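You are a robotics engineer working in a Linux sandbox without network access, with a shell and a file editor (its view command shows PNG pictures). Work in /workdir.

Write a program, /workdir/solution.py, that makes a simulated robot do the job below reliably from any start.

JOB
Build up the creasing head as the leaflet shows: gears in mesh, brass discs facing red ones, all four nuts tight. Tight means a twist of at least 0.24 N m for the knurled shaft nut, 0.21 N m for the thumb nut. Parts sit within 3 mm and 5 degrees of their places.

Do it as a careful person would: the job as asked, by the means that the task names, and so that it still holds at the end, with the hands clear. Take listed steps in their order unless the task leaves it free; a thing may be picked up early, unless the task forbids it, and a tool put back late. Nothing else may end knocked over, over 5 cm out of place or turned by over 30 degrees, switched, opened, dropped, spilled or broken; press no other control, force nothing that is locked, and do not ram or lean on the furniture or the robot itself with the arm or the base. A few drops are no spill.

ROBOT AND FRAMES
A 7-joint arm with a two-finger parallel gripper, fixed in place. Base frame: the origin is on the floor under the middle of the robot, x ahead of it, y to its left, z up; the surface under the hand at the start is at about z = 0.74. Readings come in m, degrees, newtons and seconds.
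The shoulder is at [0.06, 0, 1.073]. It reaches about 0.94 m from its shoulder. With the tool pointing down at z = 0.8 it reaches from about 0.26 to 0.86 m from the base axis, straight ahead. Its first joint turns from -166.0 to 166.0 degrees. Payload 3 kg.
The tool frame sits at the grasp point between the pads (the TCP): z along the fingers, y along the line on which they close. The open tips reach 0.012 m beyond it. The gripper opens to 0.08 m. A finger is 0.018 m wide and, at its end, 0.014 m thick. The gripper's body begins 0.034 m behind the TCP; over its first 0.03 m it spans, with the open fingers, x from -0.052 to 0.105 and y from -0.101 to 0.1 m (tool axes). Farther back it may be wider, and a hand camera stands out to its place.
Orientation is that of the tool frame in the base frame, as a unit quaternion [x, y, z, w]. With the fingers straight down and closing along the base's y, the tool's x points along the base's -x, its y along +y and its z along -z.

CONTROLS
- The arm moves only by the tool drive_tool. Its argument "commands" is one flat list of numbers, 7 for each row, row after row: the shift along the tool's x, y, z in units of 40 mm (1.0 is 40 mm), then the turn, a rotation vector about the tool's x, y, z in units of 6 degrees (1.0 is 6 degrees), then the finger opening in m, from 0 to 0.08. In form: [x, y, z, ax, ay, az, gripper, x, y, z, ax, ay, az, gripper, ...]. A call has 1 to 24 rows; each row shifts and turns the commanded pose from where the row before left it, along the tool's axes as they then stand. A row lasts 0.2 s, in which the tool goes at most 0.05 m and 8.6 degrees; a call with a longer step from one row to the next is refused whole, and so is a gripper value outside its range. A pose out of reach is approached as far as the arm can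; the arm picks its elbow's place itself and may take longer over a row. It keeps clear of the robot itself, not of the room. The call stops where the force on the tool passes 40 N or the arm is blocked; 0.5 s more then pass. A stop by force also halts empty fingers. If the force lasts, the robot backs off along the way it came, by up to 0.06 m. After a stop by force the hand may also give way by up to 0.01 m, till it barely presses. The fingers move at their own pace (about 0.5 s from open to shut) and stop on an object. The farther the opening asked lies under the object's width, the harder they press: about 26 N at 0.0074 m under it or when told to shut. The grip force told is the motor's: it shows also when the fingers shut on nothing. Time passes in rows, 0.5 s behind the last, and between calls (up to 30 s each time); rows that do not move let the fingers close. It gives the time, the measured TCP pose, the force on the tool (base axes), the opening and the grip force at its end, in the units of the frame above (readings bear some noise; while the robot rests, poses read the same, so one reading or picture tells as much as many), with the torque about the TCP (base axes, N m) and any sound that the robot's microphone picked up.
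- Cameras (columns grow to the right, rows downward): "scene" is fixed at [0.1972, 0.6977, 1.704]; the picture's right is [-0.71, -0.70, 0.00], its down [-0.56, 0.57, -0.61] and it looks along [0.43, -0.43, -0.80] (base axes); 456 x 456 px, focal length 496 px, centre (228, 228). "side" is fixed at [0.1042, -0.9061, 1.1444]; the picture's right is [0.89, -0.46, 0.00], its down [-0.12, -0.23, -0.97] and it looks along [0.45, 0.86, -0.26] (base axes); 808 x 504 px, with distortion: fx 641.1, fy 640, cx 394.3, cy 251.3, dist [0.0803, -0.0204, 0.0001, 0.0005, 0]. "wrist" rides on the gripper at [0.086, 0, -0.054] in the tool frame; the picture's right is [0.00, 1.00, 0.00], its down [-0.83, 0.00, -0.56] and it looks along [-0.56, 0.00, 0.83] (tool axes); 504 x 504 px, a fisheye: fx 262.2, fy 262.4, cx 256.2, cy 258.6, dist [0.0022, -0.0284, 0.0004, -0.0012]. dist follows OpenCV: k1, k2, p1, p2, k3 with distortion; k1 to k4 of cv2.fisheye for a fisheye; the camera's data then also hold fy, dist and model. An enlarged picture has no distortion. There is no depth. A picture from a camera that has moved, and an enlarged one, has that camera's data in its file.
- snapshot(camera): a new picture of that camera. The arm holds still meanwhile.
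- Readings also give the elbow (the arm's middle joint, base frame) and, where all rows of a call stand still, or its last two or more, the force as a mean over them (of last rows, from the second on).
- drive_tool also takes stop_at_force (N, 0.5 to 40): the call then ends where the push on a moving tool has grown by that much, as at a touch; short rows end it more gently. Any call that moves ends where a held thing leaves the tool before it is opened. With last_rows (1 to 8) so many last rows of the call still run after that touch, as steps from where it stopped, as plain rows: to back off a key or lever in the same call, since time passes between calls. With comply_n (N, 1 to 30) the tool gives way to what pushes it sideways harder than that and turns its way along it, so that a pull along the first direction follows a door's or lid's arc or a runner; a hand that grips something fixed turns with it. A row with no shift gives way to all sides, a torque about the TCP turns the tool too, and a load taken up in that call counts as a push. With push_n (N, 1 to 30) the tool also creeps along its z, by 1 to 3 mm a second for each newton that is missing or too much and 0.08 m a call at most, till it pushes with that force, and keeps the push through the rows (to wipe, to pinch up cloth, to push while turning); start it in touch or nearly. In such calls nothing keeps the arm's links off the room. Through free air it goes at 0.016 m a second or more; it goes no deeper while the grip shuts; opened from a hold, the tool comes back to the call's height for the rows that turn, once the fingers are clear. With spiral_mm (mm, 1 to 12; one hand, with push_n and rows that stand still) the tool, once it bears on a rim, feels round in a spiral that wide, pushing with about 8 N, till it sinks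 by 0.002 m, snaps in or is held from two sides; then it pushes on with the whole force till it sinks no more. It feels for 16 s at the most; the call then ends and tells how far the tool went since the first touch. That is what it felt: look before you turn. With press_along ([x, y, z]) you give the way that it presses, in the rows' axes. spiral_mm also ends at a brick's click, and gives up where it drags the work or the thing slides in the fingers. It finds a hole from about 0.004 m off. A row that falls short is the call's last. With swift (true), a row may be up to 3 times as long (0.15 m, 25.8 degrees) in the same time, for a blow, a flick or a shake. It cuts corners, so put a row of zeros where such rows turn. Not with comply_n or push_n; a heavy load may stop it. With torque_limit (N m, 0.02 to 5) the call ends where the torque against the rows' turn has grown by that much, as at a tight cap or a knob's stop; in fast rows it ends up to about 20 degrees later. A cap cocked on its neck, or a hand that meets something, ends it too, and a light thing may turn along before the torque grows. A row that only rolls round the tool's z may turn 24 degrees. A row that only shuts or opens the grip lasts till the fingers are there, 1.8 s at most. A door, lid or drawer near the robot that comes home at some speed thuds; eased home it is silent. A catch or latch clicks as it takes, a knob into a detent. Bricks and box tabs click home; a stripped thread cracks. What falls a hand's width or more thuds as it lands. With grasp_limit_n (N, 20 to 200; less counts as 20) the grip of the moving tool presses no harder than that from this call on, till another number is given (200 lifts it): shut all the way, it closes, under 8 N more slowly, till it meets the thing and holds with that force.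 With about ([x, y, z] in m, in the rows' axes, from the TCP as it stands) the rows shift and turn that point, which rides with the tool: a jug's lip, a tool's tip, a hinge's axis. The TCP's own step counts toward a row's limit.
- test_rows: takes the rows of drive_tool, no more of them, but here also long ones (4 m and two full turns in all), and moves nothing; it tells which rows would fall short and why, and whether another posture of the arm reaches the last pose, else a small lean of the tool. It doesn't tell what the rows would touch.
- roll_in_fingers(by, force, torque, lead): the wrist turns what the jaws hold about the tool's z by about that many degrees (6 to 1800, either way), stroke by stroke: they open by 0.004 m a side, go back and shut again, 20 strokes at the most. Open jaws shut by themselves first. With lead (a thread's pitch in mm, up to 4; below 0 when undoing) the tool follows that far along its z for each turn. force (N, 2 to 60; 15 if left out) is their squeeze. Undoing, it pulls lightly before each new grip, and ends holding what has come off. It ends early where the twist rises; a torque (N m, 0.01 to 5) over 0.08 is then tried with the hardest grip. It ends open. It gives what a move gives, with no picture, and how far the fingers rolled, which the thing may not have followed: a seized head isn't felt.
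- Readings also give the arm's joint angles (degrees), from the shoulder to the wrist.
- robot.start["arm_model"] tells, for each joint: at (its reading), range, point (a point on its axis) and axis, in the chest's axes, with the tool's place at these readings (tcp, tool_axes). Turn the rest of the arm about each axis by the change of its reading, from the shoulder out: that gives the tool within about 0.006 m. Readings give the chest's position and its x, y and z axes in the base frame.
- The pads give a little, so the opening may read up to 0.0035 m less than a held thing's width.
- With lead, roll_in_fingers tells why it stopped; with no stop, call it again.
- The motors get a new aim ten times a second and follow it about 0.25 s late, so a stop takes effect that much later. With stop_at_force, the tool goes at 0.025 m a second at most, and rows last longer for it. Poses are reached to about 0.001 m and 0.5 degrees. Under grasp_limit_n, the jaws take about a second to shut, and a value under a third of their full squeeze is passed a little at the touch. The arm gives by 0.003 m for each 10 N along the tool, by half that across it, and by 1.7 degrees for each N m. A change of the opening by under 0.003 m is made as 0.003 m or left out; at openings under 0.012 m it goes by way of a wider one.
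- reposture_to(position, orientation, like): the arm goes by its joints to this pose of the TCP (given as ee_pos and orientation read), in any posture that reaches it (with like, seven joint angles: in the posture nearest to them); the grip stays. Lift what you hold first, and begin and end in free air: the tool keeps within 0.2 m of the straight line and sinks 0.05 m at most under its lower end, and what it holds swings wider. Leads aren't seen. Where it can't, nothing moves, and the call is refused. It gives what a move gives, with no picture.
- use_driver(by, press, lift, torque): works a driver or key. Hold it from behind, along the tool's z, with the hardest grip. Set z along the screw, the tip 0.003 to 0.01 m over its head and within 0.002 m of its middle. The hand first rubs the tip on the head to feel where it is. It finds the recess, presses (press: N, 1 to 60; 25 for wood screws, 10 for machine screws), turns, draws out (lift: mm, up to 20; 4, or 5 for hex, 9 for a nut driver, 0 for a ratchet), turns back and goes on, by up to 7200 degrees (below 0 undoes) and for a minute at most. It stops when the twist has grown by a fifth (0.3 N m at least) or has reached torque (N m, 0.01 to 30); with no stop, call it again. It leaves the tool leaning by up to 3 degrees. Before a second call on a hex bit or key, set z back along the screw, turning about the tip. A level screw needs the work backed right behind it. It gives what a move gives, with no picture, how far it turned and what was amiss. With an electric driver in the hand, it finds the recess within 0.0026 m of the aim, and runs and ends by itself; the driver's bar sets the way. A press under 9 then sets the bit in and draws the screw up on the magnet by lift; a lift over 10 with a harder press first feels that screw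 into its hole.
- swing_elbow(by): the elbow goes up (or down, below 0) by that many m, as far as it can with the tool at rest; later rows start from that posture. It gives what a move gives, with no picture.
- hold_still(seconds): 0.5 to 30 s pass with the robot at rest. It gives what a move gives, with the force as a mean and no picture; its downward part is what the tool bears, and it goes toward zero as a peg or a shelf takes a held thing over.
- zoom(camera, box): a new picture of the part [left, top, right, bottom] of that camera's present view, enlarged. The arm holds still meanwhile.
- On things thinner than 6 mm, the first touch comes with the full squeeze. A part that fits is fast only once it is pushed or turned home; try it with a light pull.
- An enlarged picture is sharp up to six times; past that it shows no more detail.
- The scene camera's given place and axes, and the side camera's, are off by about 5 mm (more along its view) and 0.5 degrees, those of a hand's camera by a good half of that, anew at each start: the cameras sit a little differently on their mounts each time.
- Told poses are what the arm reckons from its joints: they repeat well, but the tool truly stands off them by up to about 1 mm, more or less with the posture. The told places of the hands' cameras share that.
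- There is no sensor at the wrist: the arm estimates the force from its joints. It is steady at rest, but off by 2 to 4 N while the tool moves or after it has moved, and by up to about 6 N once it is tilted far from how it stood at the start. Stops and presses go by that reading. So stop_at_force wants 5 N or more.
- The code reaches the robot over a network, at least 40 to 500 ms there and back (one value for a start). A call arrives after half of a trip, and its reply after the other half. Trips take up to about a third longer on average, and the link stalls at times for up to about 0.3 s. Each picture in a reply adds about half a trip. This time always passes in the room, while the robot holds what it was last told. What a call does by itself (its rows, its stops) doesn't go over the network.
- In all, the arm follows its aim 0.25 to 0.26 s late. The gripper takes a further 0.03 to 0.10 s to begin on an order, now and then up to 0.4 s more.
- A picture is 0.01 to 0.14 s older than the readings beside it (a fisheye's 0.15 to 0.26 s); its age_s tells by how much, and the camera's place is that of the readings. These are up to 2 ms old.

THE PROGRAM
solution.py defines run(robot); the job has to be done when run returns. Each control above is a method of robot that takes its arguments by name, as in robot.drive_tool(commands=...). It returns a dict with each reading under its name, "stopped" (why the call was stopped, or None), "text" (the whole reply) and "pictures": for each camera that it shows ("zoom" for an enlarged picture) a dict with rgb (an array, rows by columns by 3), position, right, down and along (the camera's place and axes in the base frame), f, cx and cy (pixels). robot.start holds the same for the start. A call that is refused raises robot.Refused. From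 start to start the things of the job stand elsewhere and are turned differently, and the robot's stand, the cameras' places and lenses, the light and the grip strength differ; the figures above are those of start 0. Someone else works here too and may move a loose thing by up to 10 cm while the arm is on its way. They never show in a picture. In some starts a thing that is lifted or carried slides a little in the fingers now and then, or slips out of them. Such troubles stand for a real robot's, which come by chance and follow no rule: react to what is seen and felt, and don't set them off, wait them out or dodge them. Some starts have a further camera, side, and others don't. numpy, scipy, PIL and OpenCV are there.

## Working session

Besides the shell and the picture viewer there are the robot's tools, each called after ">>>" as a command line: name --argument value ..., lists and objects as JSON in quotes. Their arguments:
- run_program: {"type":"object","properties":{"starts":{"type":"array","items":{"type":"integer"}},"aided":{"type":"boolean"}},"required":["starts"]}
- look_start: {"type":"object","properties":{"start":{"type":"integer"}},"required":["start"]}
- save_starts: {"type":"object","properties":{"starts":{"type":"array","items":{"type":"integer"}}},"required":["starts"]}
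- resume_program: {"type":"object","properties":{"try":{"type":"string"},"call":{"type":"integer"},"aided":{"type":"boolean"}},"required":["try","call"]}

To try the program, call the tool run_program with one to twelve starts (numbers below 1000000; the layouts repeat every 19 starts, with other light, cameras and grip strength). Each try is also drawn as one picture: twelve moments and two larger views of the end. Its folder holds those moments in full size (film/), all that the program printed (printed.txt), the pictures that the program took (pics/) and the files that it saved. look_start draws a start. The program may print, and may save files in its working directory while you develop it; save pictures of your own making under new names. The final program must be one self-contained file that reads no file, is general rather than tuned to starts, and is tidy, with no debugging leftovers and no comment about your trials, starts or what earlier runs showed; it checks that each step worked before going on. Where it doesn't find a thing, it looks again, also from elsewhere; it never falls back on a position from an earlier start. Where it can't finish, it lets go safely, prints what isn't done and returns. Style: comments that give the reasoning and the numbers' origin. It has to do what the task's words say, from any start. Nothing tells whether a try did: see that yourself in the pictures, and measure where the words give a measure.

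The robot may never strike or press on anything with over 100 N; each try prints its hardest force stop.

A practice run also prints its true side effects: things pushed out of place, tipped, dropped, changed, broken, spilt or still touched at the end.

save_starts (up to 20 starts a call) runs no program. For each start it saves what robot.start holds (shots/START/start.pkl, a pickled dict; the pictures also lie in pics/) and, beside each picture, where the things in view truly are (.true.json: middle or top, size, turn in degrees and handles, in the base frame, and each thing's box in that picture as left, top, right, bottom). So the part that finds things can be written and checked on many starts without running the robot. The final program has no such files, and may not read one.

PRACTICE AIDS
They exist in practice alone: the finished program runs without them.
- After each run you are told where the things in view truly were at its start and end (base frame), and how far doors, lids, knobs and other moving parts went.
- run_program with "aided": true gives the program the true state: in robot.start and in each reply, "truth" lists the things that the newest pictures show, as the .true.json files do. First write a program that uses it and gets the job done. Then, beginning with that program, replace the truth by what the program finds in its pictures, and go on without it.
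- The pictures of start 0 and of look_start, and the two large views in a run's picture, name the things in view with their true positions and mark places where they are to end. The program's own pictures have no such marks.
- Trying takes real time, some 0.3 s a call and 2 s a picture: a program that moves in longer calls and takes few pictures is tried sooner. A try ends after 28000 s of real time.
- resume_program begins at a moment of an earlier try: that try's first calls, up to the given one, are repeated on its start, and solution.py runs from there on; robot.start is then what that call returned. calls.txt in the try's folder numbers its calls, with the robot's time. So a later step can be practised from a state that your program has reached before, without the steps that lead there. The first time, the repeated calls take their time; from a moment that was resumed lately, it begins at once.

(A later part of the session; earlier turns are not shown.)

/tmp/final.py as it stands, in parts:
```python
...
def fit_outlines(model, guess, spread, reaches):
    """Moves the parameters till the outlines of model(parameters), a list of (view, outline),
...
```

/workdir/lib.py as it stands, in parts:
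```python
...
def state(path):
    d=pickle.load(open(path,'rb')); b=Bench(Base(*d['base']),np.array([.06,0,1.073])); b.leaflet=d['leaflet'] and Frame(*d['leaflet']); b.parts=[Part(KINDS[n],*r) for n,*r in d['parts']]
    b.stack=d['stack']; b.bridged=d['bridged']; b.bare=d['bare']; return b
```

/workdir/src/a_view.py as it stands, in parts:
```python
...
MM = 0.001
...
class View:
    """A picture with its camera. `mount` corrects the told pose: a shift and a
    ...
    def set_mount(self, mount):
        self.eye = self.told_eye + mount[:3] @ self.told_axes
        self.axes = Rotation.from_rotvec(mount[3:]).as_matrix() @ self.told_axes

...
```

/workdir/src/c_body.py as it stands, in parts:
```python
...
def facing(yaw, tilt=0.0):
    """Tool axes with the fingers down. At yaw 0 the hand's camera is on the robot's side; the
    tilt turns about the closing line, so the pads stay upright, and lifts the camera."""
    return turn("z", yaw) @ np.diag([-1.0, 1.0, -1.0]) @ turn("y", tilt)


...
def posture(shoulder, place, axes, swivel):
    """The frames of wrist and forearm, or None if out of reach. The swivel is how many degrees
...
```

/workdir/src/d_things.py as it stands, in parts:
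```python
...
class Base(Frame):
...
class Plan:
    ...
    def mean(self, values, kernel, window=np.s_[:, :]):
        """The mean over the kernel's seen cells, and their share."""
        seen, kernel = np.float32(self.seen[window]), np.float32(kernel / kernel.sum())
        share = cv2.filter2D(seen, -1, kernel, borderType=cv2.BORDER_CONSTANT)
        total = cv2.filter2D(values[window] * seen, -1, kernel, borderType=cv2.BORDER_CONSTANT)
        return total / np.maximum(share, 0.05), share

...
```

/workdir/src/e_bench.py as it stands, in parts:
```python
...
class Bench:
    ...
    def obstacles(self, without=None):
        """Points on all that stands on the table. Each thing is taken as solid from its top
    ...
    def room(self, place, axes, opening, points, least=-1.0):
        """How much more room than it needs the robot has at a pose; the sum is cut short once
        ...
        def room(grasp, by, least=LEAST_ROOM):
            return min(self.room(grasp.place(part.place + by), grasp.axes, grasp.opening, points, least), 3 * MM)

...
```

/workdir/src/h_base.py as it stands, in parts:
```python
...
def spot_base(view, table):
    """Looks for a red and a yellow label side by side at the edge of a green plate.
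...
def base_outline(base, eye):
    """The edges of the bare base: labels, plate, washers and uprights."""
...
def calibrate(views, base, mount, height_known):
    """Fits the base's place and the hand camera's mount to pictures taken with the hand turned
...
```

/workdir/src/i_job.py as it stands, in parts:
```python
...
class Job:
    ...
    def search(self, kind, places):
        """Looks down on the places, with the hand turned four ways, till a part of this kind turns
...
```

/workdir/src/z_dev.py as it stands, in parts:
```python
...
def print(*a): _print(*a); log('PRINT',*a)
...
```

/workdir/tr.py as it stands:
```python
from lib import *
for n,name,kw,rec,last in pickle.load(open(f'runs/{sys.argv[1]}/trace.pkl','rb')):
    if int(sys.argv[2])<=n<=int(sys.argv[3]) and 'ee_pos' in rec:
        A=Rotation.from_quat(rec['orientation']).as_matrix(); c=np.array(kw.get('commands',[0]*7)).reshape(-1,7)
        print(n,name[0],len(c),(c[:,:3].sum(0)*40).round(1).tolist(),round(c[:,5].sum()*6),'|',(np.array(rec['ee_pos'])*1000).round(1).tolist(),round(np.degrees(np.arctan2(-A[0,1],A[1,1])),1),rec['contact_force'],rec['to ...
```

```bash
cd /workdir; for r in runs/046_start*; do echo $r $(grep "feel_table" $r/log.txt | cut -d' ' -f4-6) $(grep "survey" $r/log.txt | cut -c1-130 | sed 's/.*survey//;s/parts.*//') $(grep "hover shaft nut" $r/log.txt | head -1 | sed 's/.*share//') $(grep "inspect shaft nut" $r/log.txt | head -1 | sed 's/.*share//'); done; python3 tr.py 046_start159 17 22 | cut -c1-170
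```

```text
runs/046_start146 0.7388 was 0.7396 base [659.8, 150.1, 738.8] -0.03 mount [-3.3, -1.3, -0.2, 3.8, 3.4, 4.3] 0.64 [-0.7, -1.7, 0.0] [0.0, -0.0] 0.74 [-0.2, 0.0, 1.4] [-0.2, -0.0]
runs/046_start155 0.7392 was 0.7398 base [659.5, 149.6, 739.2] -0.02 mount [0.1, 1.6, 2.1, 1.3, 0.3, 1.6] 0.69 [1.7, -4.5, -0.0] [0.0, -0.0] 0.68 [0.2, 0.3, 0.8] [0.2, 0.0]
runs/046_start157 0.7391 was 0.7396 base [709.2, 100.3, 739.1] 0.06 mount [-1.4, 1.0, -1.2, -0.2, 0.2, 0.7] 0.68 [-0.8, -4.9, 0.0] [0.0, -0.0] 0.74 [-0.0, 0.3, 1.3] [0.2, -0.0]
runs/046_start158 0.7382 was 0.7406 base [710.0, -0.6, 738.2] -0.00 mount [1.3, 0.6, 3.9, 2.4, 1.6, 7.4] 0.70 [-0.3, -1.7, 0.0] [0.0, 0.0] 0.72 [0.1, -0.4, 1.0] [-0.2, -0.0]
runs/046_start159 0.7389 was 0.7418 base [659.6, 50.2, 738.9] -0.07 mount [-1.1, -2.7, 5.1, 2.1, -0.5, -6.1] 0.66 [1.1, -4.2, 0.1] [-0.0, -0.0] 0.77 [0.4, 0.2, 1.0] [0.1, 0.0]
runs/046_start160 0.7391 was 0.7404 base [661.4, 150.0, 739.1] -0.06 mount [0.7, 2.8, 5.1, -2.1, -0.9, 0.4] 0.67 [1.0, -0.3, 0.0] [0.0, 0.0] 0.72 [-0.1, 0.2, 1.0] [0.2, 0.0]
runs/046_start161 0.7392 was 0.7394 base [710.1, 99.7, 739.2] 0.04 mount [2.4, 1.1, 1.2, -1.9, 0.8, 1.6] 0.64 [0.4, -4.3, 0.1] [0.0, -0.0] 0.72 [0.2, 0.2, 0.9] [-0.1, 0.0]
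runs/046_start162 0.7387 was 0.7399 base [710.1, -99.8, 738.7] -0.02 mount [0.3, -2.3, -0.2, -5.1, -0.7, 2.2] 0.62 [-0.7, -4.4, 0.0] [0.0, -0.0] 0.75 [0.8, 0.1, 0.7] [-0.0, -0.0]
runs/046_start163 0.7404 was 0.7419 base [662.6, -49.3, 740.4] 0.07 mount [-0.2, 0.3, 7.6, -0.7, -2.6, 4.1] 0.65 [0.1, -3.2, 0.1] [-0.0, -0.0] 0.72 [-0.4, 0.5, 1.0] [0.2, 0.0]
runs/046_start164 0.7391 was 0.7414 base [660.8, 149.6, 739.1] -0.00 mount [-0.9, -2.8, 4.1, -3.4, 2.6, -1.4] 0.68 [0.3, -4.5, 0.1] [0.0, -0.0] 0.74 [-0.4, -0.4, 0.8] [0.2, -0.0]
runs/046_start165 0.7389 was 0.7392 base [660.0, 150.8, 738.9] 0.03 mount [1.7, 2.6, 0.3, -1.1, -3.8, 2.3] 0.62 [0.3, -3.7, 0.0] [0.0, -0.0] 0.74 [-0.1, 0.1, 1.1] [-0.2, 0.0]
runs/046_start166 0.7390 was 0.7401 base [660.4, 148.8, 739.0] -0.04 mount [-0.1, -3.2, 0.2, -0.0, -0.5, -0.2] 0.79 [-0.9, -0.5, 0.0] [0.0, -0.0] 0.73 [-0.5, -0.2, 1.1] [0.3, 0.0]
17 d 4 [-145.1, -5.4, 17.0] 0 | [515.1, 55.9, 982.0] -180.0 [0.1, 2.5, -2.1] 0.06 0.0 
18 d 4 [0.0, 0.0, 179.2] 0 | [515.6, 55.7, 803.0] 179.9 [-1.3, 0.7, -1.9] 0.03 0.0 
19 d 11 [0.0, 0.0, 41.0] 0 | [515.1, 56.2, 762.4] 180.0 [-0.4, 1.0, -0.9] -0.05 0.0 
20 d 13 [0.0, 0.0, 13.0] 0 | [515.3, 56.1, 752.4] 180.0 [-1.6, 0.9, -1.6] -0.06 0.0 in row 13: the force on the tool
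21 d 4 [0.0, 0.0, 3.8] 0 | [515.4, 56.1, 752.5] 180.0 [0.0, 0.1, -1.8] -0.06 0.0 in row 3: the force on the tool 
22 h 1 [0, 0, 0] 0 | [515.3, 56.1, 752.2] 180.0 [0.1, 0.6, -2.3] -0.04 0.0 
```

```bash
cd /workdir; cat src/h_base.py; sed -n 1,75p src/d_things.py; cat lib.py; cat t_cal.py | head -40; ls runs/046_start163/pics | sort -n | head -20
```

```text
# ---------------------------------------------------------------- finding the base
def patches(mask, grid):
    """The middles of the mask's patches that are about as large as a label."""
    _, _, stats, middles = cv2.connectedComponentsWithStats(np.uint8(mask))
    step = grid[1, 0, 0] - grid[0, 0, 0]
    return [grid[0, 0] + step * np.array([middle[1], middle[0], 0])
            for area, middle in zip(stats[1:, 4] * step ** 2, middles[1:]) if 1e-4 <= area <= 9e-4]


def spot_base(view, table):
    """Looks for a red and a yellow label side by side at the edge of a green plate.
    Gives the share of the plate that shows green and the base, or None."""
    grid = floor_grid(np.arange(-0.3, 1.1, 0.002), np.arange(-1.0, 1.0, 0.002), table + PLATE_TOP)
    rgb, seen = view.colours(grid)
    red, blue, _ = np.moveaxis(tint(rgb), -1, 0)
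    yellows = patches(seen & (blue < -0.55) & (red > 0.1) & (red < 0.5), grid)
    plate = np.meshgrid(np.linspace(-0.025, 0.04, 8), np.linspace(-0.1, 0.1, 25))
    most, best = 0.35, None
    for first in patches(seen & (red > 0.5), grid):
        for second in yellows:
            span = second - first
            if abs(np.linalg.norm(span) - 2 * SHAFT_Y) < 10 * MM:
                labels = Frame((first + second) / 2, np.degrees(np.arctan2(-span[0], span[1])))
                base = Base(labels.at(-LABEL_X.mean(), 0, -PLATE_TOP), labels.yaw)
                rgb, shown = view.colours(base.at(*plate, PLATE_TOP))
                share = np.mean(shown & (tint(rgb)[..., 0] < -0.12) & (tint(rgb)[..., 1] < -0.05))
                if share > most:
                    most, best = share, base
    return most, best


def base_outline(base, eye):
    """The edges of the bare base: labels, plate, washers and uprights."""
    x, y, _ = base.axes.T
    round_about = np.linspace(0, 2 * np.pi, 20, endpoint=False)
    outline = []
    for side in (-1, 1):
        label = base.at(LABEL_X[:, None], side * LABEL_Y, PLATE_TOP)
        for k, out in enumerate((-1, 1)):
            outline += [segment(*label[k], out * x, LESS_RED, 12), segment(*label[:, k], out * side * y, LESS_RED, 6)]
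        ends = np.array([-1, 1])
        outline += [segment(*base.at(side * PLATE_HALF[0], ends * PLATE_HALF[1], PLATE_RIM), side * x, -LESS_RED, 20),
                    segment(*base.at(ends * PLATE_HALF[0], side * PLATE_HALF[1], PLATE_RIM), side * y, -LESS_RED, 10)]
        shaft, post = base.at(0, side * SHAFT_Y, 0), base.at(0, side * POST_Y, 0)
        outline += flanks(post, POST_RADIUS, PLATE_TOP + 10 * MM, POST_TOP, eye, BRIGHTER, 16)
        outline += flanks(shaft, SHAFT_RADIUS, PLATE_TOP, STACK_TOP - 4 * MM, eye, None, 10)
        outline += [arc(shaft + WASHER_RIM * UP, WASHER_RADIUS, round_about, -BRIGHTER),
                    arc(shaft + SHAFT_TOP * UP, SHAFT_TIP, round_about),
                    arc(post + STUD_TOP * UP, STUD_TIP, round_about),
                    arc(post + POST_TOP * UP, POST_RADIUS, round_about)]
    return outline


def calibrate(views, base, mount, height_known):
    """Fits the base's place and the hand camera's mount to pictures taken with the hand turned
    various ways. Gives both, and the share of the base's edges that were found."""
    def model(values):
        for view in views:
            view.set_mount(values[:6])
        return [(view, base_outline(Base(values[6:9], values[9]), view.eye)) for view in views]

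    spread = [3 * MM] * 3 + [0.005] * 3 + [5 * MM, 5 * MM, 0.01 * MM if height_known else 2 * MM, 1.0]
    values, hits = fit_outlines(model, [*mount, *base.origin, base.yaw], spread, [10, 8, 6, 4, 3, 2, 2])
    return Base(values[6:9], values[9]), values[:6], np.concatenate(hits).mean()


# ---------------------------------------------------------------- the things of the job
class Kind:
    """A kind of part. `colour` bounds its tint, less the table's: from, to for each channel.
    `wall` is its outside from the underside up, as (radius, height) in mm."""

    def __init__(self, name, colour, wall, bore):
        self.name, self.colour, self.bore = name, colour, bore * MM
        self.radius, self.height = np.max(wall, 0) * MM
        self.profile = wall + [(bore + 1, wall[-1][1]), (bore, wall[-1][1] - 1)]


def drum(radius, height, chamfer, *between):
    return [(radius - chamfer, 0), (radius, chamfer), *between, (radius, height - chamfer), (radius - chamfer, height)]


# Sizes and tints as measured in the hand camera's pictures. Shadows change the first two
# channels by under 0.05, so they pass for none of these.
GEAR = Kind("drive gear", (-0.25, 0.03, 0.11, 0.42, -1.5, 0.9), [(27.5, 0), (27.5, 12)], 8.3)
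BLUE = Kind("short blue spacer", (-2, -0.15, 0.38, 2, -3, 2), drum(14, 12, 0.6), 8.3)
YELLOW = Kind("long yellow spacer", (-0.05, 0.4, -3, -0.55, -3, 2), drum(14, 28, 0.6), 8.3)
GREEN = Kind("medium green spacer", (-2, -0.3, -2, -0.12, -3, 2), drum(14, 20, 0.6), 8.3)
BRASS = Kind("brass disc", (-0.03, 0.4, -1.1, -0.22, -3, 2), drum(22, 14, 0.5, (22, 5), (24.4, 7.3), (22, 9)), 8.3)
RED = Kind("red disc", (0.45, 3, -0.3, 0.5, -3, 2), drum(24.4, 14, 0.5, (24.4, 4.5), (21.5, 7), (24.4, 9.5)), 8.3)
SHAFT_NUT = Kind("shaft nut", (-0.2, 0.03, 0.05, 0.4, -1.0, 1.0), drum(16.9, 14, 1), 6.1)
THUMB_NUT = Kind("thumb nut", (-0.3, 0.08, 0.07, 0.5, -4, -0.45), drum(13.9, 14, 1), 4.3)
BAR = Kind("bridge bar", (-0.7, -0.2, -0.1, 0.25, -3, 2), [(15, 0), (15, 12)], 5)
TOOTH, TOOTH_FLANK, GEAR_GROOVE = 18.0, MM * np.array([(22.3, 2.1), (27.5, 0.65)]), 19.5 * MM
BAR_HOLES = MM * np.array([(-92, 6), (-25, 6), (25, 6), (92, 6)])
RINGS = (GEAR, BLUE, YELLOW, GREEN, BRASS, RED, SHAFT_NUT, THUMB_NUT)
BAR_HALF = 110 * MM
PAPER, LEAFLET_HALF, LEAFLET_HEIGHT, LEAFLET_LEAN = (-0.12, 0.06, 0.06, 0.3, -0.05, 1.0), 0.215, 0.31, np.radians(30)

# The base, in its own frame: y along the row of uprights towards the yellow label, x away
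# from the labels, z up from the table.
PLATE_HALF, PLATE_RIM, PLATE_TOP = MM * np.array([50.1, 115.1]), 12.5 * MM, 15.3 * MM
TAB_HALF, TAB_TOP = MM * np.array([11, 138]), 8 * MM
LABEL_X, LABEL_Y = MM * np.array([-46.15, -33.85]), MM * np.array([6.85, 43.2])
WASHER_RADIUS, WASHER_RIM, WASHER_TOP, STACK_TOP = 14 * MM, 18.1 * MM, 20 * MM, 134 * MM
SHAFT_Y, SHAFT_RADIUS, SHAFT_TIP, SHAFT_TOP = 25 * MM, 8 * MM, 3.5 * MM, 174 * MM
POST_Y, POST_RADIUS, POST_TOP = 92 * MM, 8.7 * MM, 158.8 * MM
STUD_RADIUS, STUD_TIP, STUD_TOP = 4 * MM, 2.8 * MM, 186 * MM


@dataclass(eq=False)
class Part:
    """A loose part: the middle of its underside, and how far off that may be. `yaw` is the bar's
    direction, or the way in which a fallen ring's axis leans by `lean` degrees."""
    kind: Kind
    place: np.ndarray
    doubt: float
    yaw: float = 0.0
    lean: float = 0.0

    @property
    def height(self):
        return max(self.kind.height, 2 * self.kind.radius * np.sin(np.radians(self.lean)))

    @property
    def axis(self):
        return turn("z", self.yaw) @ turn("y", self.lean) @ UP


class Frame:
    """A place on the table and a direction."""

    def __init__(self, origin, yaw):
        self.origin, self.yaw, self.axes = np.array(origin, float), yaw, turn("z", yaw)

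    def at(self, x, y, z):
        return self.origin + np.stack(np.broadcast_arrays(x, y, z), -1) @ self.axes.T

    def local(self, points):
        return (points - self.origin) @ self.axes
from devlib import *; from mont import mont
import sys
for f in sorted(glob.glob('/workdir/src/[a-i]_*.py')): exec(open(f).read())
cal=pickle.load(open('/workdir/cal.pkl','rb'))
KINDS={k.name:k for k in RINGS+(BAR,)}
MP=np.array([0.0862,0,-0.0541]); MA=Rotation.from_matrix([[0,1,0],[-0.8268,0,-0.5626],[-0.5626,0,0.8268]]).as_matrix()
def tool(v):
    axes=v.told_axes.T@MA; return v.told_eye-axes@MP,axes
def show(v,kind,s,sc=1):
    o=[(s.place+e[0]@s.axes.T,) for e in outline_of(kind,(v.eye-s.place)@s.axes)]
    return draw(v,o,None,sc)
def getfit(path):
    d=pickle.load(open(path,'rb')); v=View(d['picture']); v.eye=d['eye']; v.axes=d['axes']; d['view']=v; d['K']=KINDS[d['kind']]
    if 'off' in d:
        off=d['off']; d['guess']=d['place']; d['place'],d['paxes']=d['place']+d['paxes']@off[:3],d['paxes']@Rotation.from_euler('YZ',off[3:],degrees=True).as_matrix()
    d['s']=Sighting(d['place'],d['paxes'],None,None,d['share']); d['path']=path
    return d
def crop(d,s=None,size=400,overlay=True,gain=1.0):
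    v=d['view']; s=s or d['s']; k=d['K']; P=np.concatenate([s.place+e[0]@s.axes.T for e in outline_of(k,(v.eye-s.place)@s.axes)])
    u=v.project(P); u=u[u[:,0]>-1e3]; c=(u.min(0)+u.max(0))/2; h=np.ptp(u,axis=0).max()*0.62; f=size/2/h
    M=np.array([[f,0,size/2-f*c[0]],[0,f,size/2-f*c[1]]]); im=cv2.warpAffine(np.clip(v.rgb[:,:,::-1]*gain,0,255).astype(np.uint8),M,(size,size),flags=cv2.INTER_CUBIC)
    if overlay:
        for p in u: cv2.circle(im,tuple(int(x) for x in (M@[*p,1])*16),16,(0,255,0),-1,cv2.LINE_AA,4)
    cv2.putText(im,f"{os.path.basename(d['path'])[:-4]} {s.share:.2f}",(3,14),0,0.45,(0,255,255),1)
    return im
def state(path):
    d=pickle.load(open(path,'rb')); b=Bench(Base(*d['base']),np.array([.06,0,1.073])); b.leaflet=d['leaflet'] and Frame(*d['leaflet']); b.parts=[Part(KINDS[n],*r) for n,*r in d['parts']]
    b.stack=d['stack']; b.bridged=d['bridged']; b.bare=d['bare']; return b
# calibrate each survey run, cache mount and base
from t_base import *
D0=np.array([-46.15,-33.85,6.85,43.2,92,8.7,143.5,25,8,14,2.8,158.7,3.5,170.7,2.8,50.1,115.1,-2.8])*MM
out={}
for n in range(19):
    P=pics(f'surv/{n}'); V=[View(p) for p in P]
    _,(B,yaw)=spot_base(V[4],0.755)
    def m1(q):
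        for v in V: v.set_mount(q[:6])
        return [(v,outline(D0,q[6:9],q[9],v.eye)) for v in V]
    q,h=fit_outlines(m1,[0]*6+[*B,yaw],[.003]*3+[.005]*3+[.005,.005,.002,1],[10,8,6,4,3,2,2])
    out[n]=q; print(n,q[:3]*1000,np.degrees(q[3:6]),q[6:])
pickle.dump(out,open('cal.pkl','wb'))
000_scene.json
000_scene.png
000_side.json
000_side.png
000_wrist.json
000_wrist.png
002_wrist.json
002_wrist.png
005_wrist.json
005_wrist.png
007_wrist.json
007_wrist.png
010_wrist.json
010_wrist.png
011_zoom.json
011_zoom.png
014_wrist.json
014_wrist.png
017_wrist.json
017_wrist.png
```

```bash
cd /workdir; cat devlib.py | head -50; cat > t_c2.py <<'E'
from lib import *
import re,json
def load(f):
    j=json.load(open(f[:-3]+'json')); j['rgb']=cv2.imread(f)[:,:,::-1]; return j
def survey_pics(d):
    fs=sorted([f for f in glob.glob(d+'/pics/*.png') if not re.search(r'/000_',f)],key=lambda f:int(re.search(r'/(\d+)_[a-z]+.png',f)[1]))
    return [load(f) for f in fs[:9]],fs[:9]
if __name__=='__main__':
    d='runs/'+sys.argv[1]; P,fs=survey_pics(d); print([f.split('/')[-1] for f in fs])
    V=[View(p) for p in P]
    b0=spot_base(V[3],0.74)[1]; print('spot',b0.origin,b0.yaw)
    b,m,s=calibrate(V,b0,np.zeros(6),False); print(b.origin*1e3,b.yaw,m*1e3,s)
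    for z in (0.738,0.739,0.7404,0.7419):
        b2,m2,s=calibrate(V,Base([*b.origin[:2],z],b.yaw),m,True); print(z,(b2.origin*1e3).round(1),round(b2.yaw,2),(m2*1e3).round(1),round(s,3))
    # each view alone, with the mount fixed
    b2,m2,s=calibrate(V,Base([*b.origin[:2],float(sys.argv[2])],b.yaw),m,True)
    for v,f in zip(V,fs):
        v.set_mount(m2)
        q,h=fit_outlines(lambda q:[(v,base_outline(Base(q[:3],q[3]),v.eye))],[*b2.origin,b2.yaw],[.005,.005,.005,1],[4,3,2,2])
        print(f.split('/')[-1],((q[:3]-b2.origin)*1e3).round(1),round(q[3]-b2.yaw,2),round(h[0].mean(),2))
E
python3 t_c2.py 046_start163 0.7404; python3 t_c2.py 046_start160 0.7391; python3 t_c2.py 046_start159 0.7389
```

```text
import glob,json,pickle,os
import numpy as np, cv2
np.set_printoptions(precision=4,suppress=True,linewidth=220)
def load(path):
    d=json.load(open(path.replace('.png','.json')))
    for k in ('position','right','down','along','dist'):
        if k in d: d[k]=np.array(d[k],float)
    d['rgb']=cv2.imread(path)[:,:,::-1].copy(); d['path']=path; return d
def pics(run,kind=''): return [load(p) for p in sorted(glob.glob(f'{run}/pics/*{kind}.png')) if '000_' not in os.path.basename(p)]
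def draw(view,outline,hits=None,s=2,box=None):
    im=cv2.resize(np.ascontiguousarray(view.rgb[:,:,::-1]).astype(np.uint8),None,fx=s,fy=s,interpolation=cv2.INTER_CUBIC)
    u=view.project(np.concatenate([e[0] for e in outline]))
    for k,p in enumerate(u):
        if abs(p).max()<3000: cv2.circle(im,tuple(int(round(x)) for x in ((p+.5)*s-.5)*16),16,(0,255,0) if hits is None or hits[k] else (255,0,255),-1,cv2.LINE_AA,4)
    return im if box is None else im[box[1]*s:box[3]*s,box[0]*s:box[2]*s]
['002_wrist.png', '005_wrist.png', '007_wrist.png', '010_wrist.png', '011_zoom.png', '014_wrist.png', '017_wrist.png', '019_wrist.png', '020_zoom.png']
spot [ 0.659  -0.0495  0.74  ] -0.05044529380923235
[662.6229 -49.3407 741.8821] 0.06680123081690358 [-0.1632  1.1628  6.3729 -0.6465 -2.5552  4.0184] 0.7312008978675645
0.738 [662.6 -49.3 738. ] 0.07 [-0.2 -1.   9.6 -0.7 -2.7  4.1] 0.733
0.739 [662.6 -49.3 739. ] 0.07 [-0.2 -0.4  8.8 -0.7 -2.7  4.1] 0.732
0.7404 [662.6 -49.3 740.4] 0.07 [-0.2  0.3  7.6 -0.7 -2.6  4.1] 0.733
0.7419 [662.6 -49.3 741.9] 0.07 [-0.2  1.2  6.4 -0.7 -2.6  4. ] 0.732
002_wrist.png [-0.2  0.5 -0.2] 0.06 0.83
005_wrist.png [0.  0.2 0.2] 0.0 0.81
007_wrist.png [ 0.6  0.5 -1.3] 0.2 0.79
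010_wrist.png [-0.4 -0.1  0.4] -0.04 0.85
011_zoom.png [-0.   0.   0.6] -0.07 0.67
014_wrist.png [-0.2  0.2  0.3] -0.17 0.77
017_wrist.png [ 0.   0.3 -0.1] 0.2 0.72
019_wrist.png [-0.5 -0.1  1.3] -0.01 0.77
020_zoom.png [ 0.1 -0.1  0.2] 0.03 0.51
['002_wrist.png', '005_wrist.png', '007_wrist.png', '010_wrist.png', '011_zoom.png', '013_wrist.png', '016_wrist.png', '018_wrist.png', '019_zoom.png']
spot [0.6574 0.1475 0.74  ] -1.0261104587445644
[661.4209 150.0022 740.3934] -0.061852992601640566 [ 0.7022  3.5182  3.9814 -2.059  -0.9053  0.354 ] 0.7634680134680135
0.738 [661.4 150.  738. ] -0.06 [ 0.7  2.2  6.  -2.1 -0.9  0.4] 0.763
0.739 [661.4 150.  739. ] -0.06 [ 0.7  2.8  5.1 -2.1 -0.9  0.4] 0.763
0.7404 [661.4 150.  740.4] -0.06 [ 0.7  3.5  4.  -2.1 -0.9  0.4] 0.763
0.7419 [661.4 150.  741.9] -0.06 [ 0.7  4.4  2.7 -2.1 -0.9  0.4] 0.764
002_wrist.png [ 1.1 -1.3 -2.1] -0.14 0.78
005_wrist.png [-0.1 -0.1  0. ] -0.0 0.81
007_wrist.png [ 0.7  1.  -0.4] 0.22 0.78
010_wrist.png [-0.1 -0.1  0.1] 0.04 0.83
011_zoom.png [0.  0.1 0.1] -0.0 0.65
013_wrist.png [-0.2 -0.  -0.2] -0.0 0.79
016_wrist.png [ 0.1  0.2 -0.4] 0.09 0.8
018_wrist.png [ 0.   0.1 -0.2] -0.02 0.82
019_zoom.png [ 0.  -0.1  0.1] 0.0 0.61
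['002_wrist.png', '004_wrist.png', '007_wrist.png', '009_wrist.png', '010_zoom.png', '013_wrist.png', '016_wrist.png', '018_wrist.png', '019_zoom.png']
spot [0.659  0.0504 0.74  ] 0.031020992915560926
[659.5554  50.1844 741.7768] -0.06597220744391337 [-1.1163 -1.1057  2.7492  2.0932 -0.5287 -5.9917] 0.7539281705948373
0.738 [659.6  50.2 738. ] -0.07 [-1.1 -3.2  5.9  2.1 -0.5 -6.1] 0.754
0.739 [659.6  50.2 739. ] -0.07 [-1.1 -2.7  5.   2.1 -0.5 -6.1] 0.754
0.7404 [659.6  50.2 740.4] -0.07 [-1.1 -1.9  3.9  2.1 -0.5 -6.1] 0.754
0.7419 [659.6  50.2 741.9] -0.07 [-1.1 -1.   2.7  2.1 -0.6 -6.1] 0.754
002_wrist.png [ 0.2 -0.3 -0.3] 0.2 0.8
004_wrist.png [-0.  -0.9 -0.4] -0.11 0.81
007_wrist.png [ 0.1  0.7 -0.1] 0.08 0.74
009_wrist.png [-0.1 -0.2  0.4] -0.08 0.87
010_zoom.png [-0.1  0.3  0.4] -0.05 0.66
013_wrist.png [-0.2 -0.2 -0.6] -0.03 0.76
016_wrist.png [-0.1 -0.2 -0.2] -0.07 0.74
018_wrist.png [ 0.2  0.2 -0.1] 0.02 0.83
019_zoom.png [-0.1 -0.  -0.1] 0.03 0.6
```

```bash
cd /workdir; nproc; cat > t_c3.py <<'E'
from t_c2 import *
from multiprocessing import Pool
def tilted(outline,origin,rv):
    R=Rotation.from_rotvec([rv[0],rv[1],0]).as_matrix()
    return [((e[0]-origin)@R.T+origin,e[1]@R.T,e[2]@R.T,e[3]) for e in outline]
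def one(d):
    P,fs=survey_pics(d); V=[View(p) for p in P]
    L=open(d+'/log.txt').read(); m=re.search(r'survey base \[(.*?)\] (\S+) mount \[(.*?)\]',L)
    o=np.array(eval(m[1]))*MM; yaw=float(m[2]); mount=np.array(eval(m[3]))*MM
    def model(q):
        for v in V: v.set_mount(q[:6])
        return [(v,tilted(base_outline(Base(q[6:9],q[9]),v.eye),q[6:9],q[10:12])) for v in V]
    q,h=fit_outlines(model,[*mount,*o,yaw,0,0],[3*MM]*3+[.005]*3+[5*MM,5*MM,.01*MM,1,.01,.01],[4,3,2,2,2])
    true=np.round(o[:2]/.05-[.2,0])*.05+[.01,0]
    at=lambda z:(q[6:8]+z*np.array([q[11],-q[10]])-true)*1e3
    # what the hand felt at the threads
    T=pickle.load(open(d+'/trace.pkl','rb')); felt=[]
    for k,(n,name,kw,rec,last) in enumerate(T):
        if name=='hold_still' and n>100:
            a=T[k-3][3]; felt.append(((np.array(a['ee_pos'][:2])-true)*1e3))
    f=np.mean(felt[:2],0) if len(felt)>1 else np.full(2,np.nan)
    return d[5:],((o[:2]-true)*1e3).round(1),np.degrees(q[10:12]).round(2),at(0).round(1),at(.16).round(1),at(.26).round(1),f.round(1),round(np.concatenate(h).mean(),3)
if __name__=='__main__':
    ds=[d for p in sys.argv[1:] for d in sorted(glob.glob(f'runs/{p}*'))]
    with Pool(4) as p:
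        for r in p.imap(one,ds): print(*r)
E
python3 t_c3.py 046 044
```

```text
2
046_start146 [-0.2  0.1] [-0.01  0.1 ] [-0.3  0.1] [-0.   0.1] [0.1 0.1] [-0.8  0.1] 0.785
046_start155 [-0.5 -0.4] [0.03 0.02] [-0.6 -0.3] [-0.5 -0.4] [-0.5 -0.4] [-0.  -0.2] 0.781
046_start157 [-0.8  0.3] [-0.04  0.11] [-1.   0.3] [-0.7  0.4] [-0.5  0.5] [-0.2  0.3] 0.732
046_start158 [-0.  -0.6] [0.   0.12] [-0.2 -0.6] [ 0.1 -0.6] [ 0.3 -0.6] [-0.1 -0.3] 0.773
046_start159 [-0.4  0.2] [0.11 0.05] [-0.5  0.4] [-0.4  0.1] [-0.3 -0.1] [-0.3  0. ] 0.754
046_start160 [ 1.4 -0. ] [ 0.03 -0.05] [1.5 0. ] [ 1.3 -0. ] [ 1.3 -0.1] [ 0.8 -0.8] 0.762
046_start161 [ 0.1 -0.3] [-0.   -0.06] [ 0.2 -0.4] [ 0.  -0.3] [-0.1 -0.3] [ 0.5 -0.1] 0.746
046_start162 [0.1 0.2] [0.   0.09] [-0.1  0.3] [0.2 0.2] [0.3 0.2] [-0.5 -0.1] 0.776
046_start163 [2.6 0.7] [ 0.13 -0.34] [2.8 0.7] [1.9 0.4] [1.3 0.1] [0.1 0.9] 0.778
046_start164 [ 0.8 -0.4] [-0.03  0.03] [ 0.8 -0.4] [ 0.9 -0.3] [ 0.9 -0.3] [ 0.4 -0.2] 0.775
046_start165 [0.  0.8] [-0.02  0.04] [-0.1  0.8] [0.  0.8] [0.1 0.8] [-1.   0.9] 0.757
046_start166 [ 0.4 -1.2] [-0.03  0.  ] [ 0.4 -1.3] [ 0.5 -1.2] [ 0.5 -1.1] [ 0.2 -0.6] 0.766
044_start133 [ 0.9 -0.7] [ 0.03 -0.03] [ 0.9 -0.7] [ 0.8 -0.8] [ 0.8 -0.8] [ 0.3 -0.3] 0.76
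044_start134 [ 1.  -0.9] [-0.06 -0.08] [ 1.1 -1. ] [ 0.9 -0.8] [ 0.8 -0.7] [ 1.  -0.7] 0.758
044_start135 [-0.1  0.1] [-0.04  0.01] [-0.1  0.1] [-0.1  0.2] [-0.1  0.3] [0.5 0.8] 0.752
044_start136 [-0.1  0.1] [-0.    0.12] [-0.3  0.1] [0.  0.1] [0.2 0.2] [-0.5  0.2] 0.776
044_start137 [0.1 0.9] [0.06 0.04] [0.1 1. ] [0.2 0.8] [0.3 0.7] [-0.4  0.1] 0.765
044_start138 [0.8 1.2] [ 0.06 -0.06] [0.9 1.3] [0.7 1.1] [0.6 1. ] [-0.3  1.3] 0.72
044_start139 [ 0.4 -0.9] [0.05 0.02] [ 0.3 -0.9] [ 0.4 -1. ] [ 0.4 -1.1] [-0.5 -0.7] 0.772
044_start140 [0.  0.4] [0.02 0.02] [-0.   0.5] [0.  0.4] [0.1 0.4] [-0.8  0.3] 0.762
044_start141 [-1.2 -0.1] [0.04 0.13] [-1.5 -0. ] [-1.1 -0.1] [-0.9 -0.2] [-0.5  0.1] 0.772
044_start142 [0.1 0.2] [0.05 0.04] [-0.   0.3] [0.1 0.1] [0.2 0. ] [-0.2 -0.4] 0.76
044_start143 [-0. -1.] [-0.04  0.02] [-0.1 -1. ] [ 0.  -0.9] [ 0.  -0.8] [ 0.6 -0.4] 0.765
044_start144 [-0.8 -0.1] [0.   0.05] [-0.9 -0.1] [-0.7 -0.1] [-0.6 -0.1] [-0.2 -0. ] 0.777
```

```bash
cd /workdir; python3 tr.py 046_start163 759 776 | cut -c1-170; echo; python3 tr.py 046_start158 336 348 | cut -c1-170; sed -n 160,176p runs/046_start158/log.txt | cut -c1-150; grep -h "^775 " runs/046_start163/trace.txt | cut -c1-700; grep -h "^34[45] " runs/046_start158/trace.txt | cut -c1-700
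```

```text
759 d 1 [-2.0, 0.6, -0.0] 0 | [661.4, -23.2, 980.1] 140.1 [1.5, 0.1, 1.0] -0.03 0.0322 
760 d 2 [0.0, 0.0, 39.4] 0 | [660.5, -23.2, 940.9] 140.0 [0.3, 0.6, 0.1] 0.07 0.0322 
761 d 12 [0.0, 0.0, 29.0] 0 | [660.9, -24.0, 913.7] 140.0 [-0.6, 0.7, 5.9] 0.1 0.0322 
762 d 9 [0.0, 0.0, 8.0] 0 | [660.5, -23.7, 904.0] 140.0 [-0.2, 0.4, 1.3] 0.0 0.0322 
763 d 14 [0.1, -1.0, 2.0] 100 | [661.9, -23.2, 901.9] 40.5 [-0.8, 0.3, 0.7] -0.02 0.0322 
764 d 4 [0.0, 0.0, -4.0] 0 | [662.3, -23.6, 907.0] 40.2 [-1.1, 1.7, -1.5] -0.13 0.0322 
765 h 1 [0, 0, 0] 0 | [662.2, -23.5, 906.5] 40.2 [-1.4, 1.6, -1.6] -0.1 0.0322 
766 d 1 [0.0, 0.0, 2.5] 0 | [661.9, -23.6, 903.9] 40.1 [-1.1, 1.1, 0.9] -0.05 0.0322 
767 d 2 [0.0, 0.0, -77.2] 0 | [661.4, -23.8, 981.1] 40.2 [0.7, 1.4, -1.0] -0.06 0.0322 
768 d 8 [-68.3, 307.7, 0.0] 0 | [515.0, 255.6, 981.4] 40.2 [0.0, 0.0, 0.7] -0.1 0.0322 
769 d 5 [0.0, 0.0, 179.2] 0 | [514.3, 255.1, 802.3] 40.1 [-0.2, -0.2, 2.0] 0.07 0.0322 
770 d 9 [0.0, 0.0, 33.0] 0 | [514.8, 254.8, 769.4] 40.1 [1.2, 0.3, 3.1] -0.06 0.0322 
771 d 9 [0.0, 0.0, 13.0] 0 | [514.7, 255.1, 762.4] 40.1 [1.4, 0.4, 4.2] -0.1 0.0322 in row 8: the force on the tool 
772 d 8 [-0.0, -0.0, 7.2] 0 | [514.6, 255.1, 762.4] 40.1 [1.2, 0.5, 4.6] -0.11 0.0322 in row 5: the force on the tool 
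773 d 1 [0.0, 0.0, 0.0] 0 | [514.6, 255.1, 762.4] 40.1 [1.5, 0.7, 3.7] -0.11 0.0441 
774 d 6 [1.2, 0.4, -218.0] 0 | [513.8, 254.5, 980.7] 40.2 [0.3, 0.2, 0.4] -0.07 0.0441 
775 d 4 [0.4, -0.9, -0.1] 11 | [513.8, 254.0, 979.9] 29.4 [0.9, 0.7, 1.7] -0.16 0.0441 
776 d 1 [0.0, 0.0, 0.0] 0 | [513.6, 253.9, 980.3] 29.4 [1.5, 0.6, 1.5] -0.14 0.08 

336 d 1 [0.0, 0.0, 0.0] 0 | [565.8, 199.9, 754.2] -2.6 [3.2, -1.5, 2.3] 0.1 0.0377 
337 d 6 [30.9, -0.3, -221.9] 0 | [565.4, 199.4, 978.1] -2.6 [2.2, -0.8, -0.4] -0.01 0.0377 
338 d 12 [1.0, 0.8, 0.1] -92 | [565.1, 199.8, 978.2] 90.3 [1.5, -0.9, -0.4] -0.04 0.0437 
339 d 5 [0.0, 0.0, 179.2] 0 | [564.4, 199.8, 799.5] 90.2 [0.1, -0.5, 1.1] -0.05 0.0437 
341 d 5 [0.2, 0.3, -178.6] 0 | [563.9, 200.0, 977.5] 90.2 [3.1, -0.6, -1.7] -0.02 0.0437 
342 d 12 [2.4, 0.5, -0.5] 86 | [561.9, 198.2, 977.9] 1.3 [0.8, 2.1, 0.5] -0.26 0.0437 
343 d 2 [25.8, 0.0, 52.9] 0 | [562.3, 198.0, 918.9] 1.4 [2.2, 0.5, 0.3] -0.09 0.0437 
344 d 2 [25.8, 0.0, 52.9] 0 | [562.5, 198.0, 859.9] 1.4 [3.3, 0.2, 0.8] 0.01 0.0437 
345 r 1 [0, 0, 0] 0 | [562.8, 198.1, 860.2] 1.4 [1.3, 1.1, 0.6] -0.26 0.0437 
346 d 3 [-52.4, 0.3, -105.7] 0 | [561.8, 198.6, 977.6] 1.6 [1.6, 1.1, 1.1] -0.2 0.0437 
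347 d 1 [0.0, 0.0, 0.0] 0 | [562.3, 198.1, 977.9] 1.6 [1.1, 2.4, 0.7] -0.3 0.0798 
[326 618s]    hover medium green spacer share 0.42 [2.8, 0.1, 0.0] [0.0, 0.0]
[326 618s]   FALLEN medium green spacer share 0.82 [96.4, 139.4, 0.0] yaw -3 lean 90 1s
[329 626s] draw_in z 0.017 reach 0.759
[329 626s] take width 0.0267 grip 21.1 z 0.7553 F [-0.3, -0.1, 0.7] swivel -2
[329 626s] get_at medium green spacer yaw 45 tilt 8 op 44 lift 0 aside 0 swing 0 room 3.1
[336 639s] set_down [-145.0, 200.0] z 0.7542
[336 639s] choose medium green spacer at [-145.0, 200.0] doubt 8.0 yaw 90 tilt 0 op 44 lift 0 aside 0 swing 0 room 5.0
[340 646s]    hover medium green spacer share 0.32 [-2.2, -2.0, 0.0] [-0.0, -0.0]
[340 646s]   FALLEN medium green spacer share 0.57 [-145.3, 198.0, 0.0] yaw -178 lean 90 1s
[345 657s] lift_elbow -3.1 -> -0.3 moved [0.8, 0.8, -0.3]
[345 657s] PRINT Trying again: the arm's way was not free.
[348 660s] choose medium green spacer at [-140.7, 199.2] doubt 3.1 yaw 90 tilt 0 op 44 lift 0 aside 0 swing 0 room 5.0
[351 666s]    hover medium green spacer share 0.38 [-2.0, -5.8, 0.0] [0.0, 0.0]
[351 666s]   FALLEN medium green spacer share 0.54 [-143.2, 198.4, 0.0] yaw -6 lean 90 1s
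[355 676s]    hover medium green spacer share 0.30 [-4.0, 2.9, 0.0] [-0.0, 0.0]
[355 676s]   FALLEN medium green spacer share 0.50 [-145.4, 199.5, 0.0] yaw -178 lean 90 1s
[358 684s] draw_in z 0.018 reach 0.544
775 [1752] drive_tool {'commands': 4} 1275.0 [0.5138, 0.254, 0.9799] [-0.246, 0.938, 0.061, 0.235] [0.9, 0.7, 1.7] [0.1, 0.31, -0.16] 0.0441 0.2 [36.5, -3.7, -7.8, 149.7, -2.9, 5.9, 2.1] None {}
344 [858] drive_tool {'commands': 2} 655.8 [0.5625, 0.198, 0.8599] [-0.012, 0.973, 0.004, 0.228] [3.3, 0.2, 0.8] [0.12, 0.36, 0.01] 0.0437 0.1 [24.3, 18.1, -9.9, 135.5, -72.5, 3.1, 86.0] None {}
345 [859] reposture_to {'position': [0.5625, 0.198, 0.8599], 'like': [14.508394894711541, 17.98509532955782, 0.015982971781871896, 134.85038046612846, -76.76496371411395, 5.715838330113621, 88.5643091975291], 'orientation': [-0.012, 0.973, 0.004, 0.228]} 657.0 [0.5628, 0.1981, 0.8602] [-0.012, 0.974, 0.004, 0.228] [1.3, 1.1, 0.6] [-0.04, 0.03, -0.26] 0.0437 0.1 [15.5, 18.0, -0.9, 135.0, -75.7, 5.5, 87.6] None {}
```

```bash
cd /workdir; grep -n "def room" -A42 src/e_bench.py; cat > t_x.py <<'E'
from lib import *
b=state('runs/046_start163/state18.pkl'); P=b.obstacles()
yaw=29.4
for z in (0.98,0.92,0.86,0.80,0.757):
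    print(z,[(sw,round(1e3*(setattr(b,'swivel',sw) or b.room(np.array([.5138,.254,z]),facing(yaw,-28),0.044,P)),1),posture(b.shoulder,np.array([.5138,.254,z]),facing(yaw,-28),sw) is None) for sw in (-8,-3,0,3,8)])
b=state('runs/046_start158/state12.pkl'); P=b.obstacles()
for z in (0.98,0.92,0.86,0.80,0.757):
    print(z,[(sw,round(1e3*(setattr(b,'swivel',sw) or b.room(np.array([.5625,.198,z]),facing(1.4,-26),0.044,P)),1),posture(b.shoulder,np.array([.5625,.198,z]),facing(1.4,-26),sw) is None) for sw in (-8,-3,0,3,8)])
E
python3 t_x.py
```

```text
154:    def room(self, place, axes, opening, points, least=-1.0):
155-        """How much more room than it needs the robot has at a pose; the sum is cut short once
156-        that is under `least`. Fingers need 3 mm and the hand 5. A touch of the wrist or forearm
157-        isn't felt, so they need 5 mm with the elbow 4 degrees to either side as well."""
158-        if any(np.hypot(*(place - at)[:2]) < 25 * MM and place[2] < at[2] + 5 * MM and np.sum(axes * turned) > 2.8
159-               for at, turned in self.blocked):
160-            return -1.0
161-        room = min(lowest(HAND, place, axes) - self.base.origin[2] - 6 * MM,
162-                   gap(HAND, place, axes, points) - 5 * MM)
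163-        if room > least:
164-            room = min(room, gap(fingers(opening), place, axes, points) - 3 * MM)
165-        for swivel in (self.swivel - 4, self.swivel + 4):
166-            if room > least:
167-                links = posture(self.shoulder, place, axes, swivel)
168-                if links is None:
169-                    return -1.0
170-                room = min(room, gap(WRIST, *links[0], points) - 5 * MM, gap(FOREARM, *links[1], points) - 5 * MM)
171-        return room
172-
173-    def yaws(self, place, usual, step=7.5):
174-        """The yaws that the last joint allows there (-209..119 degrees, less a margin), in steps
175-        from the usual one, the nearest first."""
176-        bearing = np.degrees(np.arctan2(*(place - self.shoulder)[1::-1]))
177-        yaws = usual + step * np.arange(-int(360 / step), int(360 / step) + 1)
178-        return sorted(yaws[(yaws > bearing - 105) & (yaws < bearing + 195)], key=lambda yaw: abs(yaw - usual))
179-
180:    def roomiest(self, groups, spot):
181-        """Goes through groups of grasps, the most wanted first, till one has 3 mm of room to
182-        spare. A later group has to be clearly better. Gives the grasp, or None, and its room."""
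183-        points = self.obstacles()
184-        best, most = None, LEAST_ROOM
185-        for group in groups:
186-            least = most + (1 * MM if best else 0)
187-            for grasp in group:
188-                room = self.room(grasp.place(spot), grasp.axes, grasp.opening, points, least)
189-                if room > least:
190-                    best, most, least = grasp, room, room + 0.2 * MM
191-                    if room > 3 * MM:
192-                        return best, most
193-            if most > 0.5 * MM and (best.plain or best.swing):
194-                break
195-        return best, most
196-
197-    def righting(self, part, opening):
198-        """Grasps across a fallen ring from which tilting the hand stands it up, the least tilted
199-        first. A ring that is let go leaning by under 27 degrees drops on its face: even the
200-        tallest topples only from 45 on."""
201-        grasps, tilts = [], sorted(range(TILTS[0], TILTS[1] + 1, 4), key=abs)
202-        for yaw, tilt in product(self.yaws(part.place, part.yaw, 180), tilts):
203-            level = wrap(tilt - part.lean * np.cos(np.radians(yaw - part.yaw)) - 10, 180) + 10
204-            end = np.clip(level, *TILTS)
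205-            if abs(level - end) < 27:
206-                grasps.append(Grasp(yaw, tilt, opening, swing=end - tilt))
207-        return sorted(grasps, key=lambda grasp: abs(grasp.tilt) + abs(grasp.tilt + grasp.swing) - 2 * abs(grasp.swing))
208-
209-    def grasp(self, part):
210-        """The best way to take a part: upright and deep if that can be done."""
211-        kind = part.kind
212-        if kind is BAR or part.lean > 45:
213-            yaws = self.yaws(part.place, part.yaw, 180 if kind is BAR else 90)
214-        else:
215-            yaws = self.yaws(part.place, self.base.yaw + 90)
216-        openings = [min(2 * kind.radius + extra, OPEN) for extra in (16 * MM, 9 * MM)]
217-        shallow, aside = shallow_lift(kind), OPEN / 2 - kind.radius - 6.5 * MM
218-
219-        def groups():
220-            if part.lean:
221-                yield from ([grasp] for grasp in self.righting(part, openings[0]))
222-            for lift, asides in ((0, [0]), (shallow, [0]), (shallow, [-aside, aside])):
--
246:        def room(grasp, by, least=LEAST_ROOM):
247-            return min(self.room(grasp.place(part.place + by), grasp.axes, grasp.opening, points, least), 3 * MM)
248-
249-        def leeway(by):
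250-            return min(gap(np.array([body]), part.place + by, turn("z", part.yaw), points), 4 * MM)
251-
252-        def trail(touch, shifts):
253-            """The hand swerves on the way as it has to, and goes till it would get cramped."""
254-            steps, least = [(touch, np.zeros(3))], min(room(touch, 0), 0) - 0.3 * MM
255-            for by in shifts:
256-                touch = max((replace(touch, yaw=touch.yaw + swerve, tilt=touch.tilt + lean)
257-                             for swerve in swerves for lean in (0, -2, 2)), key=lambda grasp: room(grasp, by))
258-                if room(touch, by) < max(least, LEAST_ROOM):
259-                    break
260-                steps.append((touch, by))
261-            return steps
262-
263-        touches = [Grasp(yaw, tilt, opening, part.height - TIP_GAP, aside)
264-                   for tilt in tilts for opening, aside in tips for yaw in yaws]
265-        touches = sorted(touches, key=lambda touch: -room(touch, 0))[:4]
266-        touches = [touch for touch in touches if room(touch, 0) > LEAST_ROOM]
267-        if not touches:
268-            return None
269-        upright = [Grasp(yaw, 0, wide) for yaw in takes]
270-        askew = [Grasp(yaw, tilt, wide, shallow_lift(kind)) for tilt in tilts[:9] for yaw in takes]
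271-        lengths, best, least = np.arange(5, 121, 5)[:, None] * MM, None, np.inf
272-        for grasps, wanted in ((upright, 2 * MM), (askew, -0.5 * MM)):
273-            for way in turn("z", self.base.yaw + np.arange(0, 360, 15)[:, None])[:, :, 0]:
274-                shifts = list(takewhile(lambda by: leeway(by) > leeway(0) - 0.5 * MM, lengths * way))
275-                count = next((count for count in range(4, len(shifts) + 1, 2)
276-                              if any(room(grasp, shifts[count - 1], wanted) > wanted for grasp in grasps)), 0)
277-                steps = max((trail(touch, shifts[:count]) for touch in touches), key=len)
278-                # A step that is left for a further drag counts as ten.
279-                cost = count + 10 * (count + 1 - len(steps))
280-                if len(steps) > 2 and cost < least:
281-                    best, least = steps, cost
282-            if least <= len(lengths):
283-                break
284-        return best
0.98 [(-8, 25.0, False), (-3, 25.0, False), (0, 25.0, False), (3, 25.0, False), (8, 25.0, False)]
0.92 [(-8, -1000.0, False), (-3, -1000.0, True), (0, -1000.0, False), (3, -1000.0, False), (8, -1000.0, False)]
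0.86 [(-8, 25.0, False), (-3, 25.0, False), (0, 25.0, False), (3, 25.0, False), (8, 25.0, False)]
0.8 [(-8, 25.0, False), (-3, 25.0, False), (0, 25.0, False), (3, 25.0, False), (8, 25.0, False)]
0.757 [(-8, -1000.0, True), (-3, -1000.0, False), (0, np.float64(-3.1), False), (3, -1000.0, False), (8, -1000.0, True)]
0.98 [(-8, 25.0, False), (-3, 25.0, False), (0, 25.0, False), (3, 25.0, False), (8, 25.0, False)]
0.92 [(-8, 25.0, False), (-3, 25.0, False), (0, 25.0, False), (3, 25.0, False), (8, 25.0, False)]
0.86 [(-8, 25.0, False), (-3, -1000.0, False), (0, 25.0, True), (3, -1000.0, True), (8, -1000.0, False)]
0.8 [(-8, 25.0, False), (-3, -1000.0, False), (0, -1000.0, False), (3, -1000.0, True), (8, -1000.0, True)]
0.757 [(-8, np.float64(7.2), False), (-3, np.float64(7.2), False), (0, np.float64(7.2), False), (3, np.float64(7.2), False), (8, -1000.0, False)]
```

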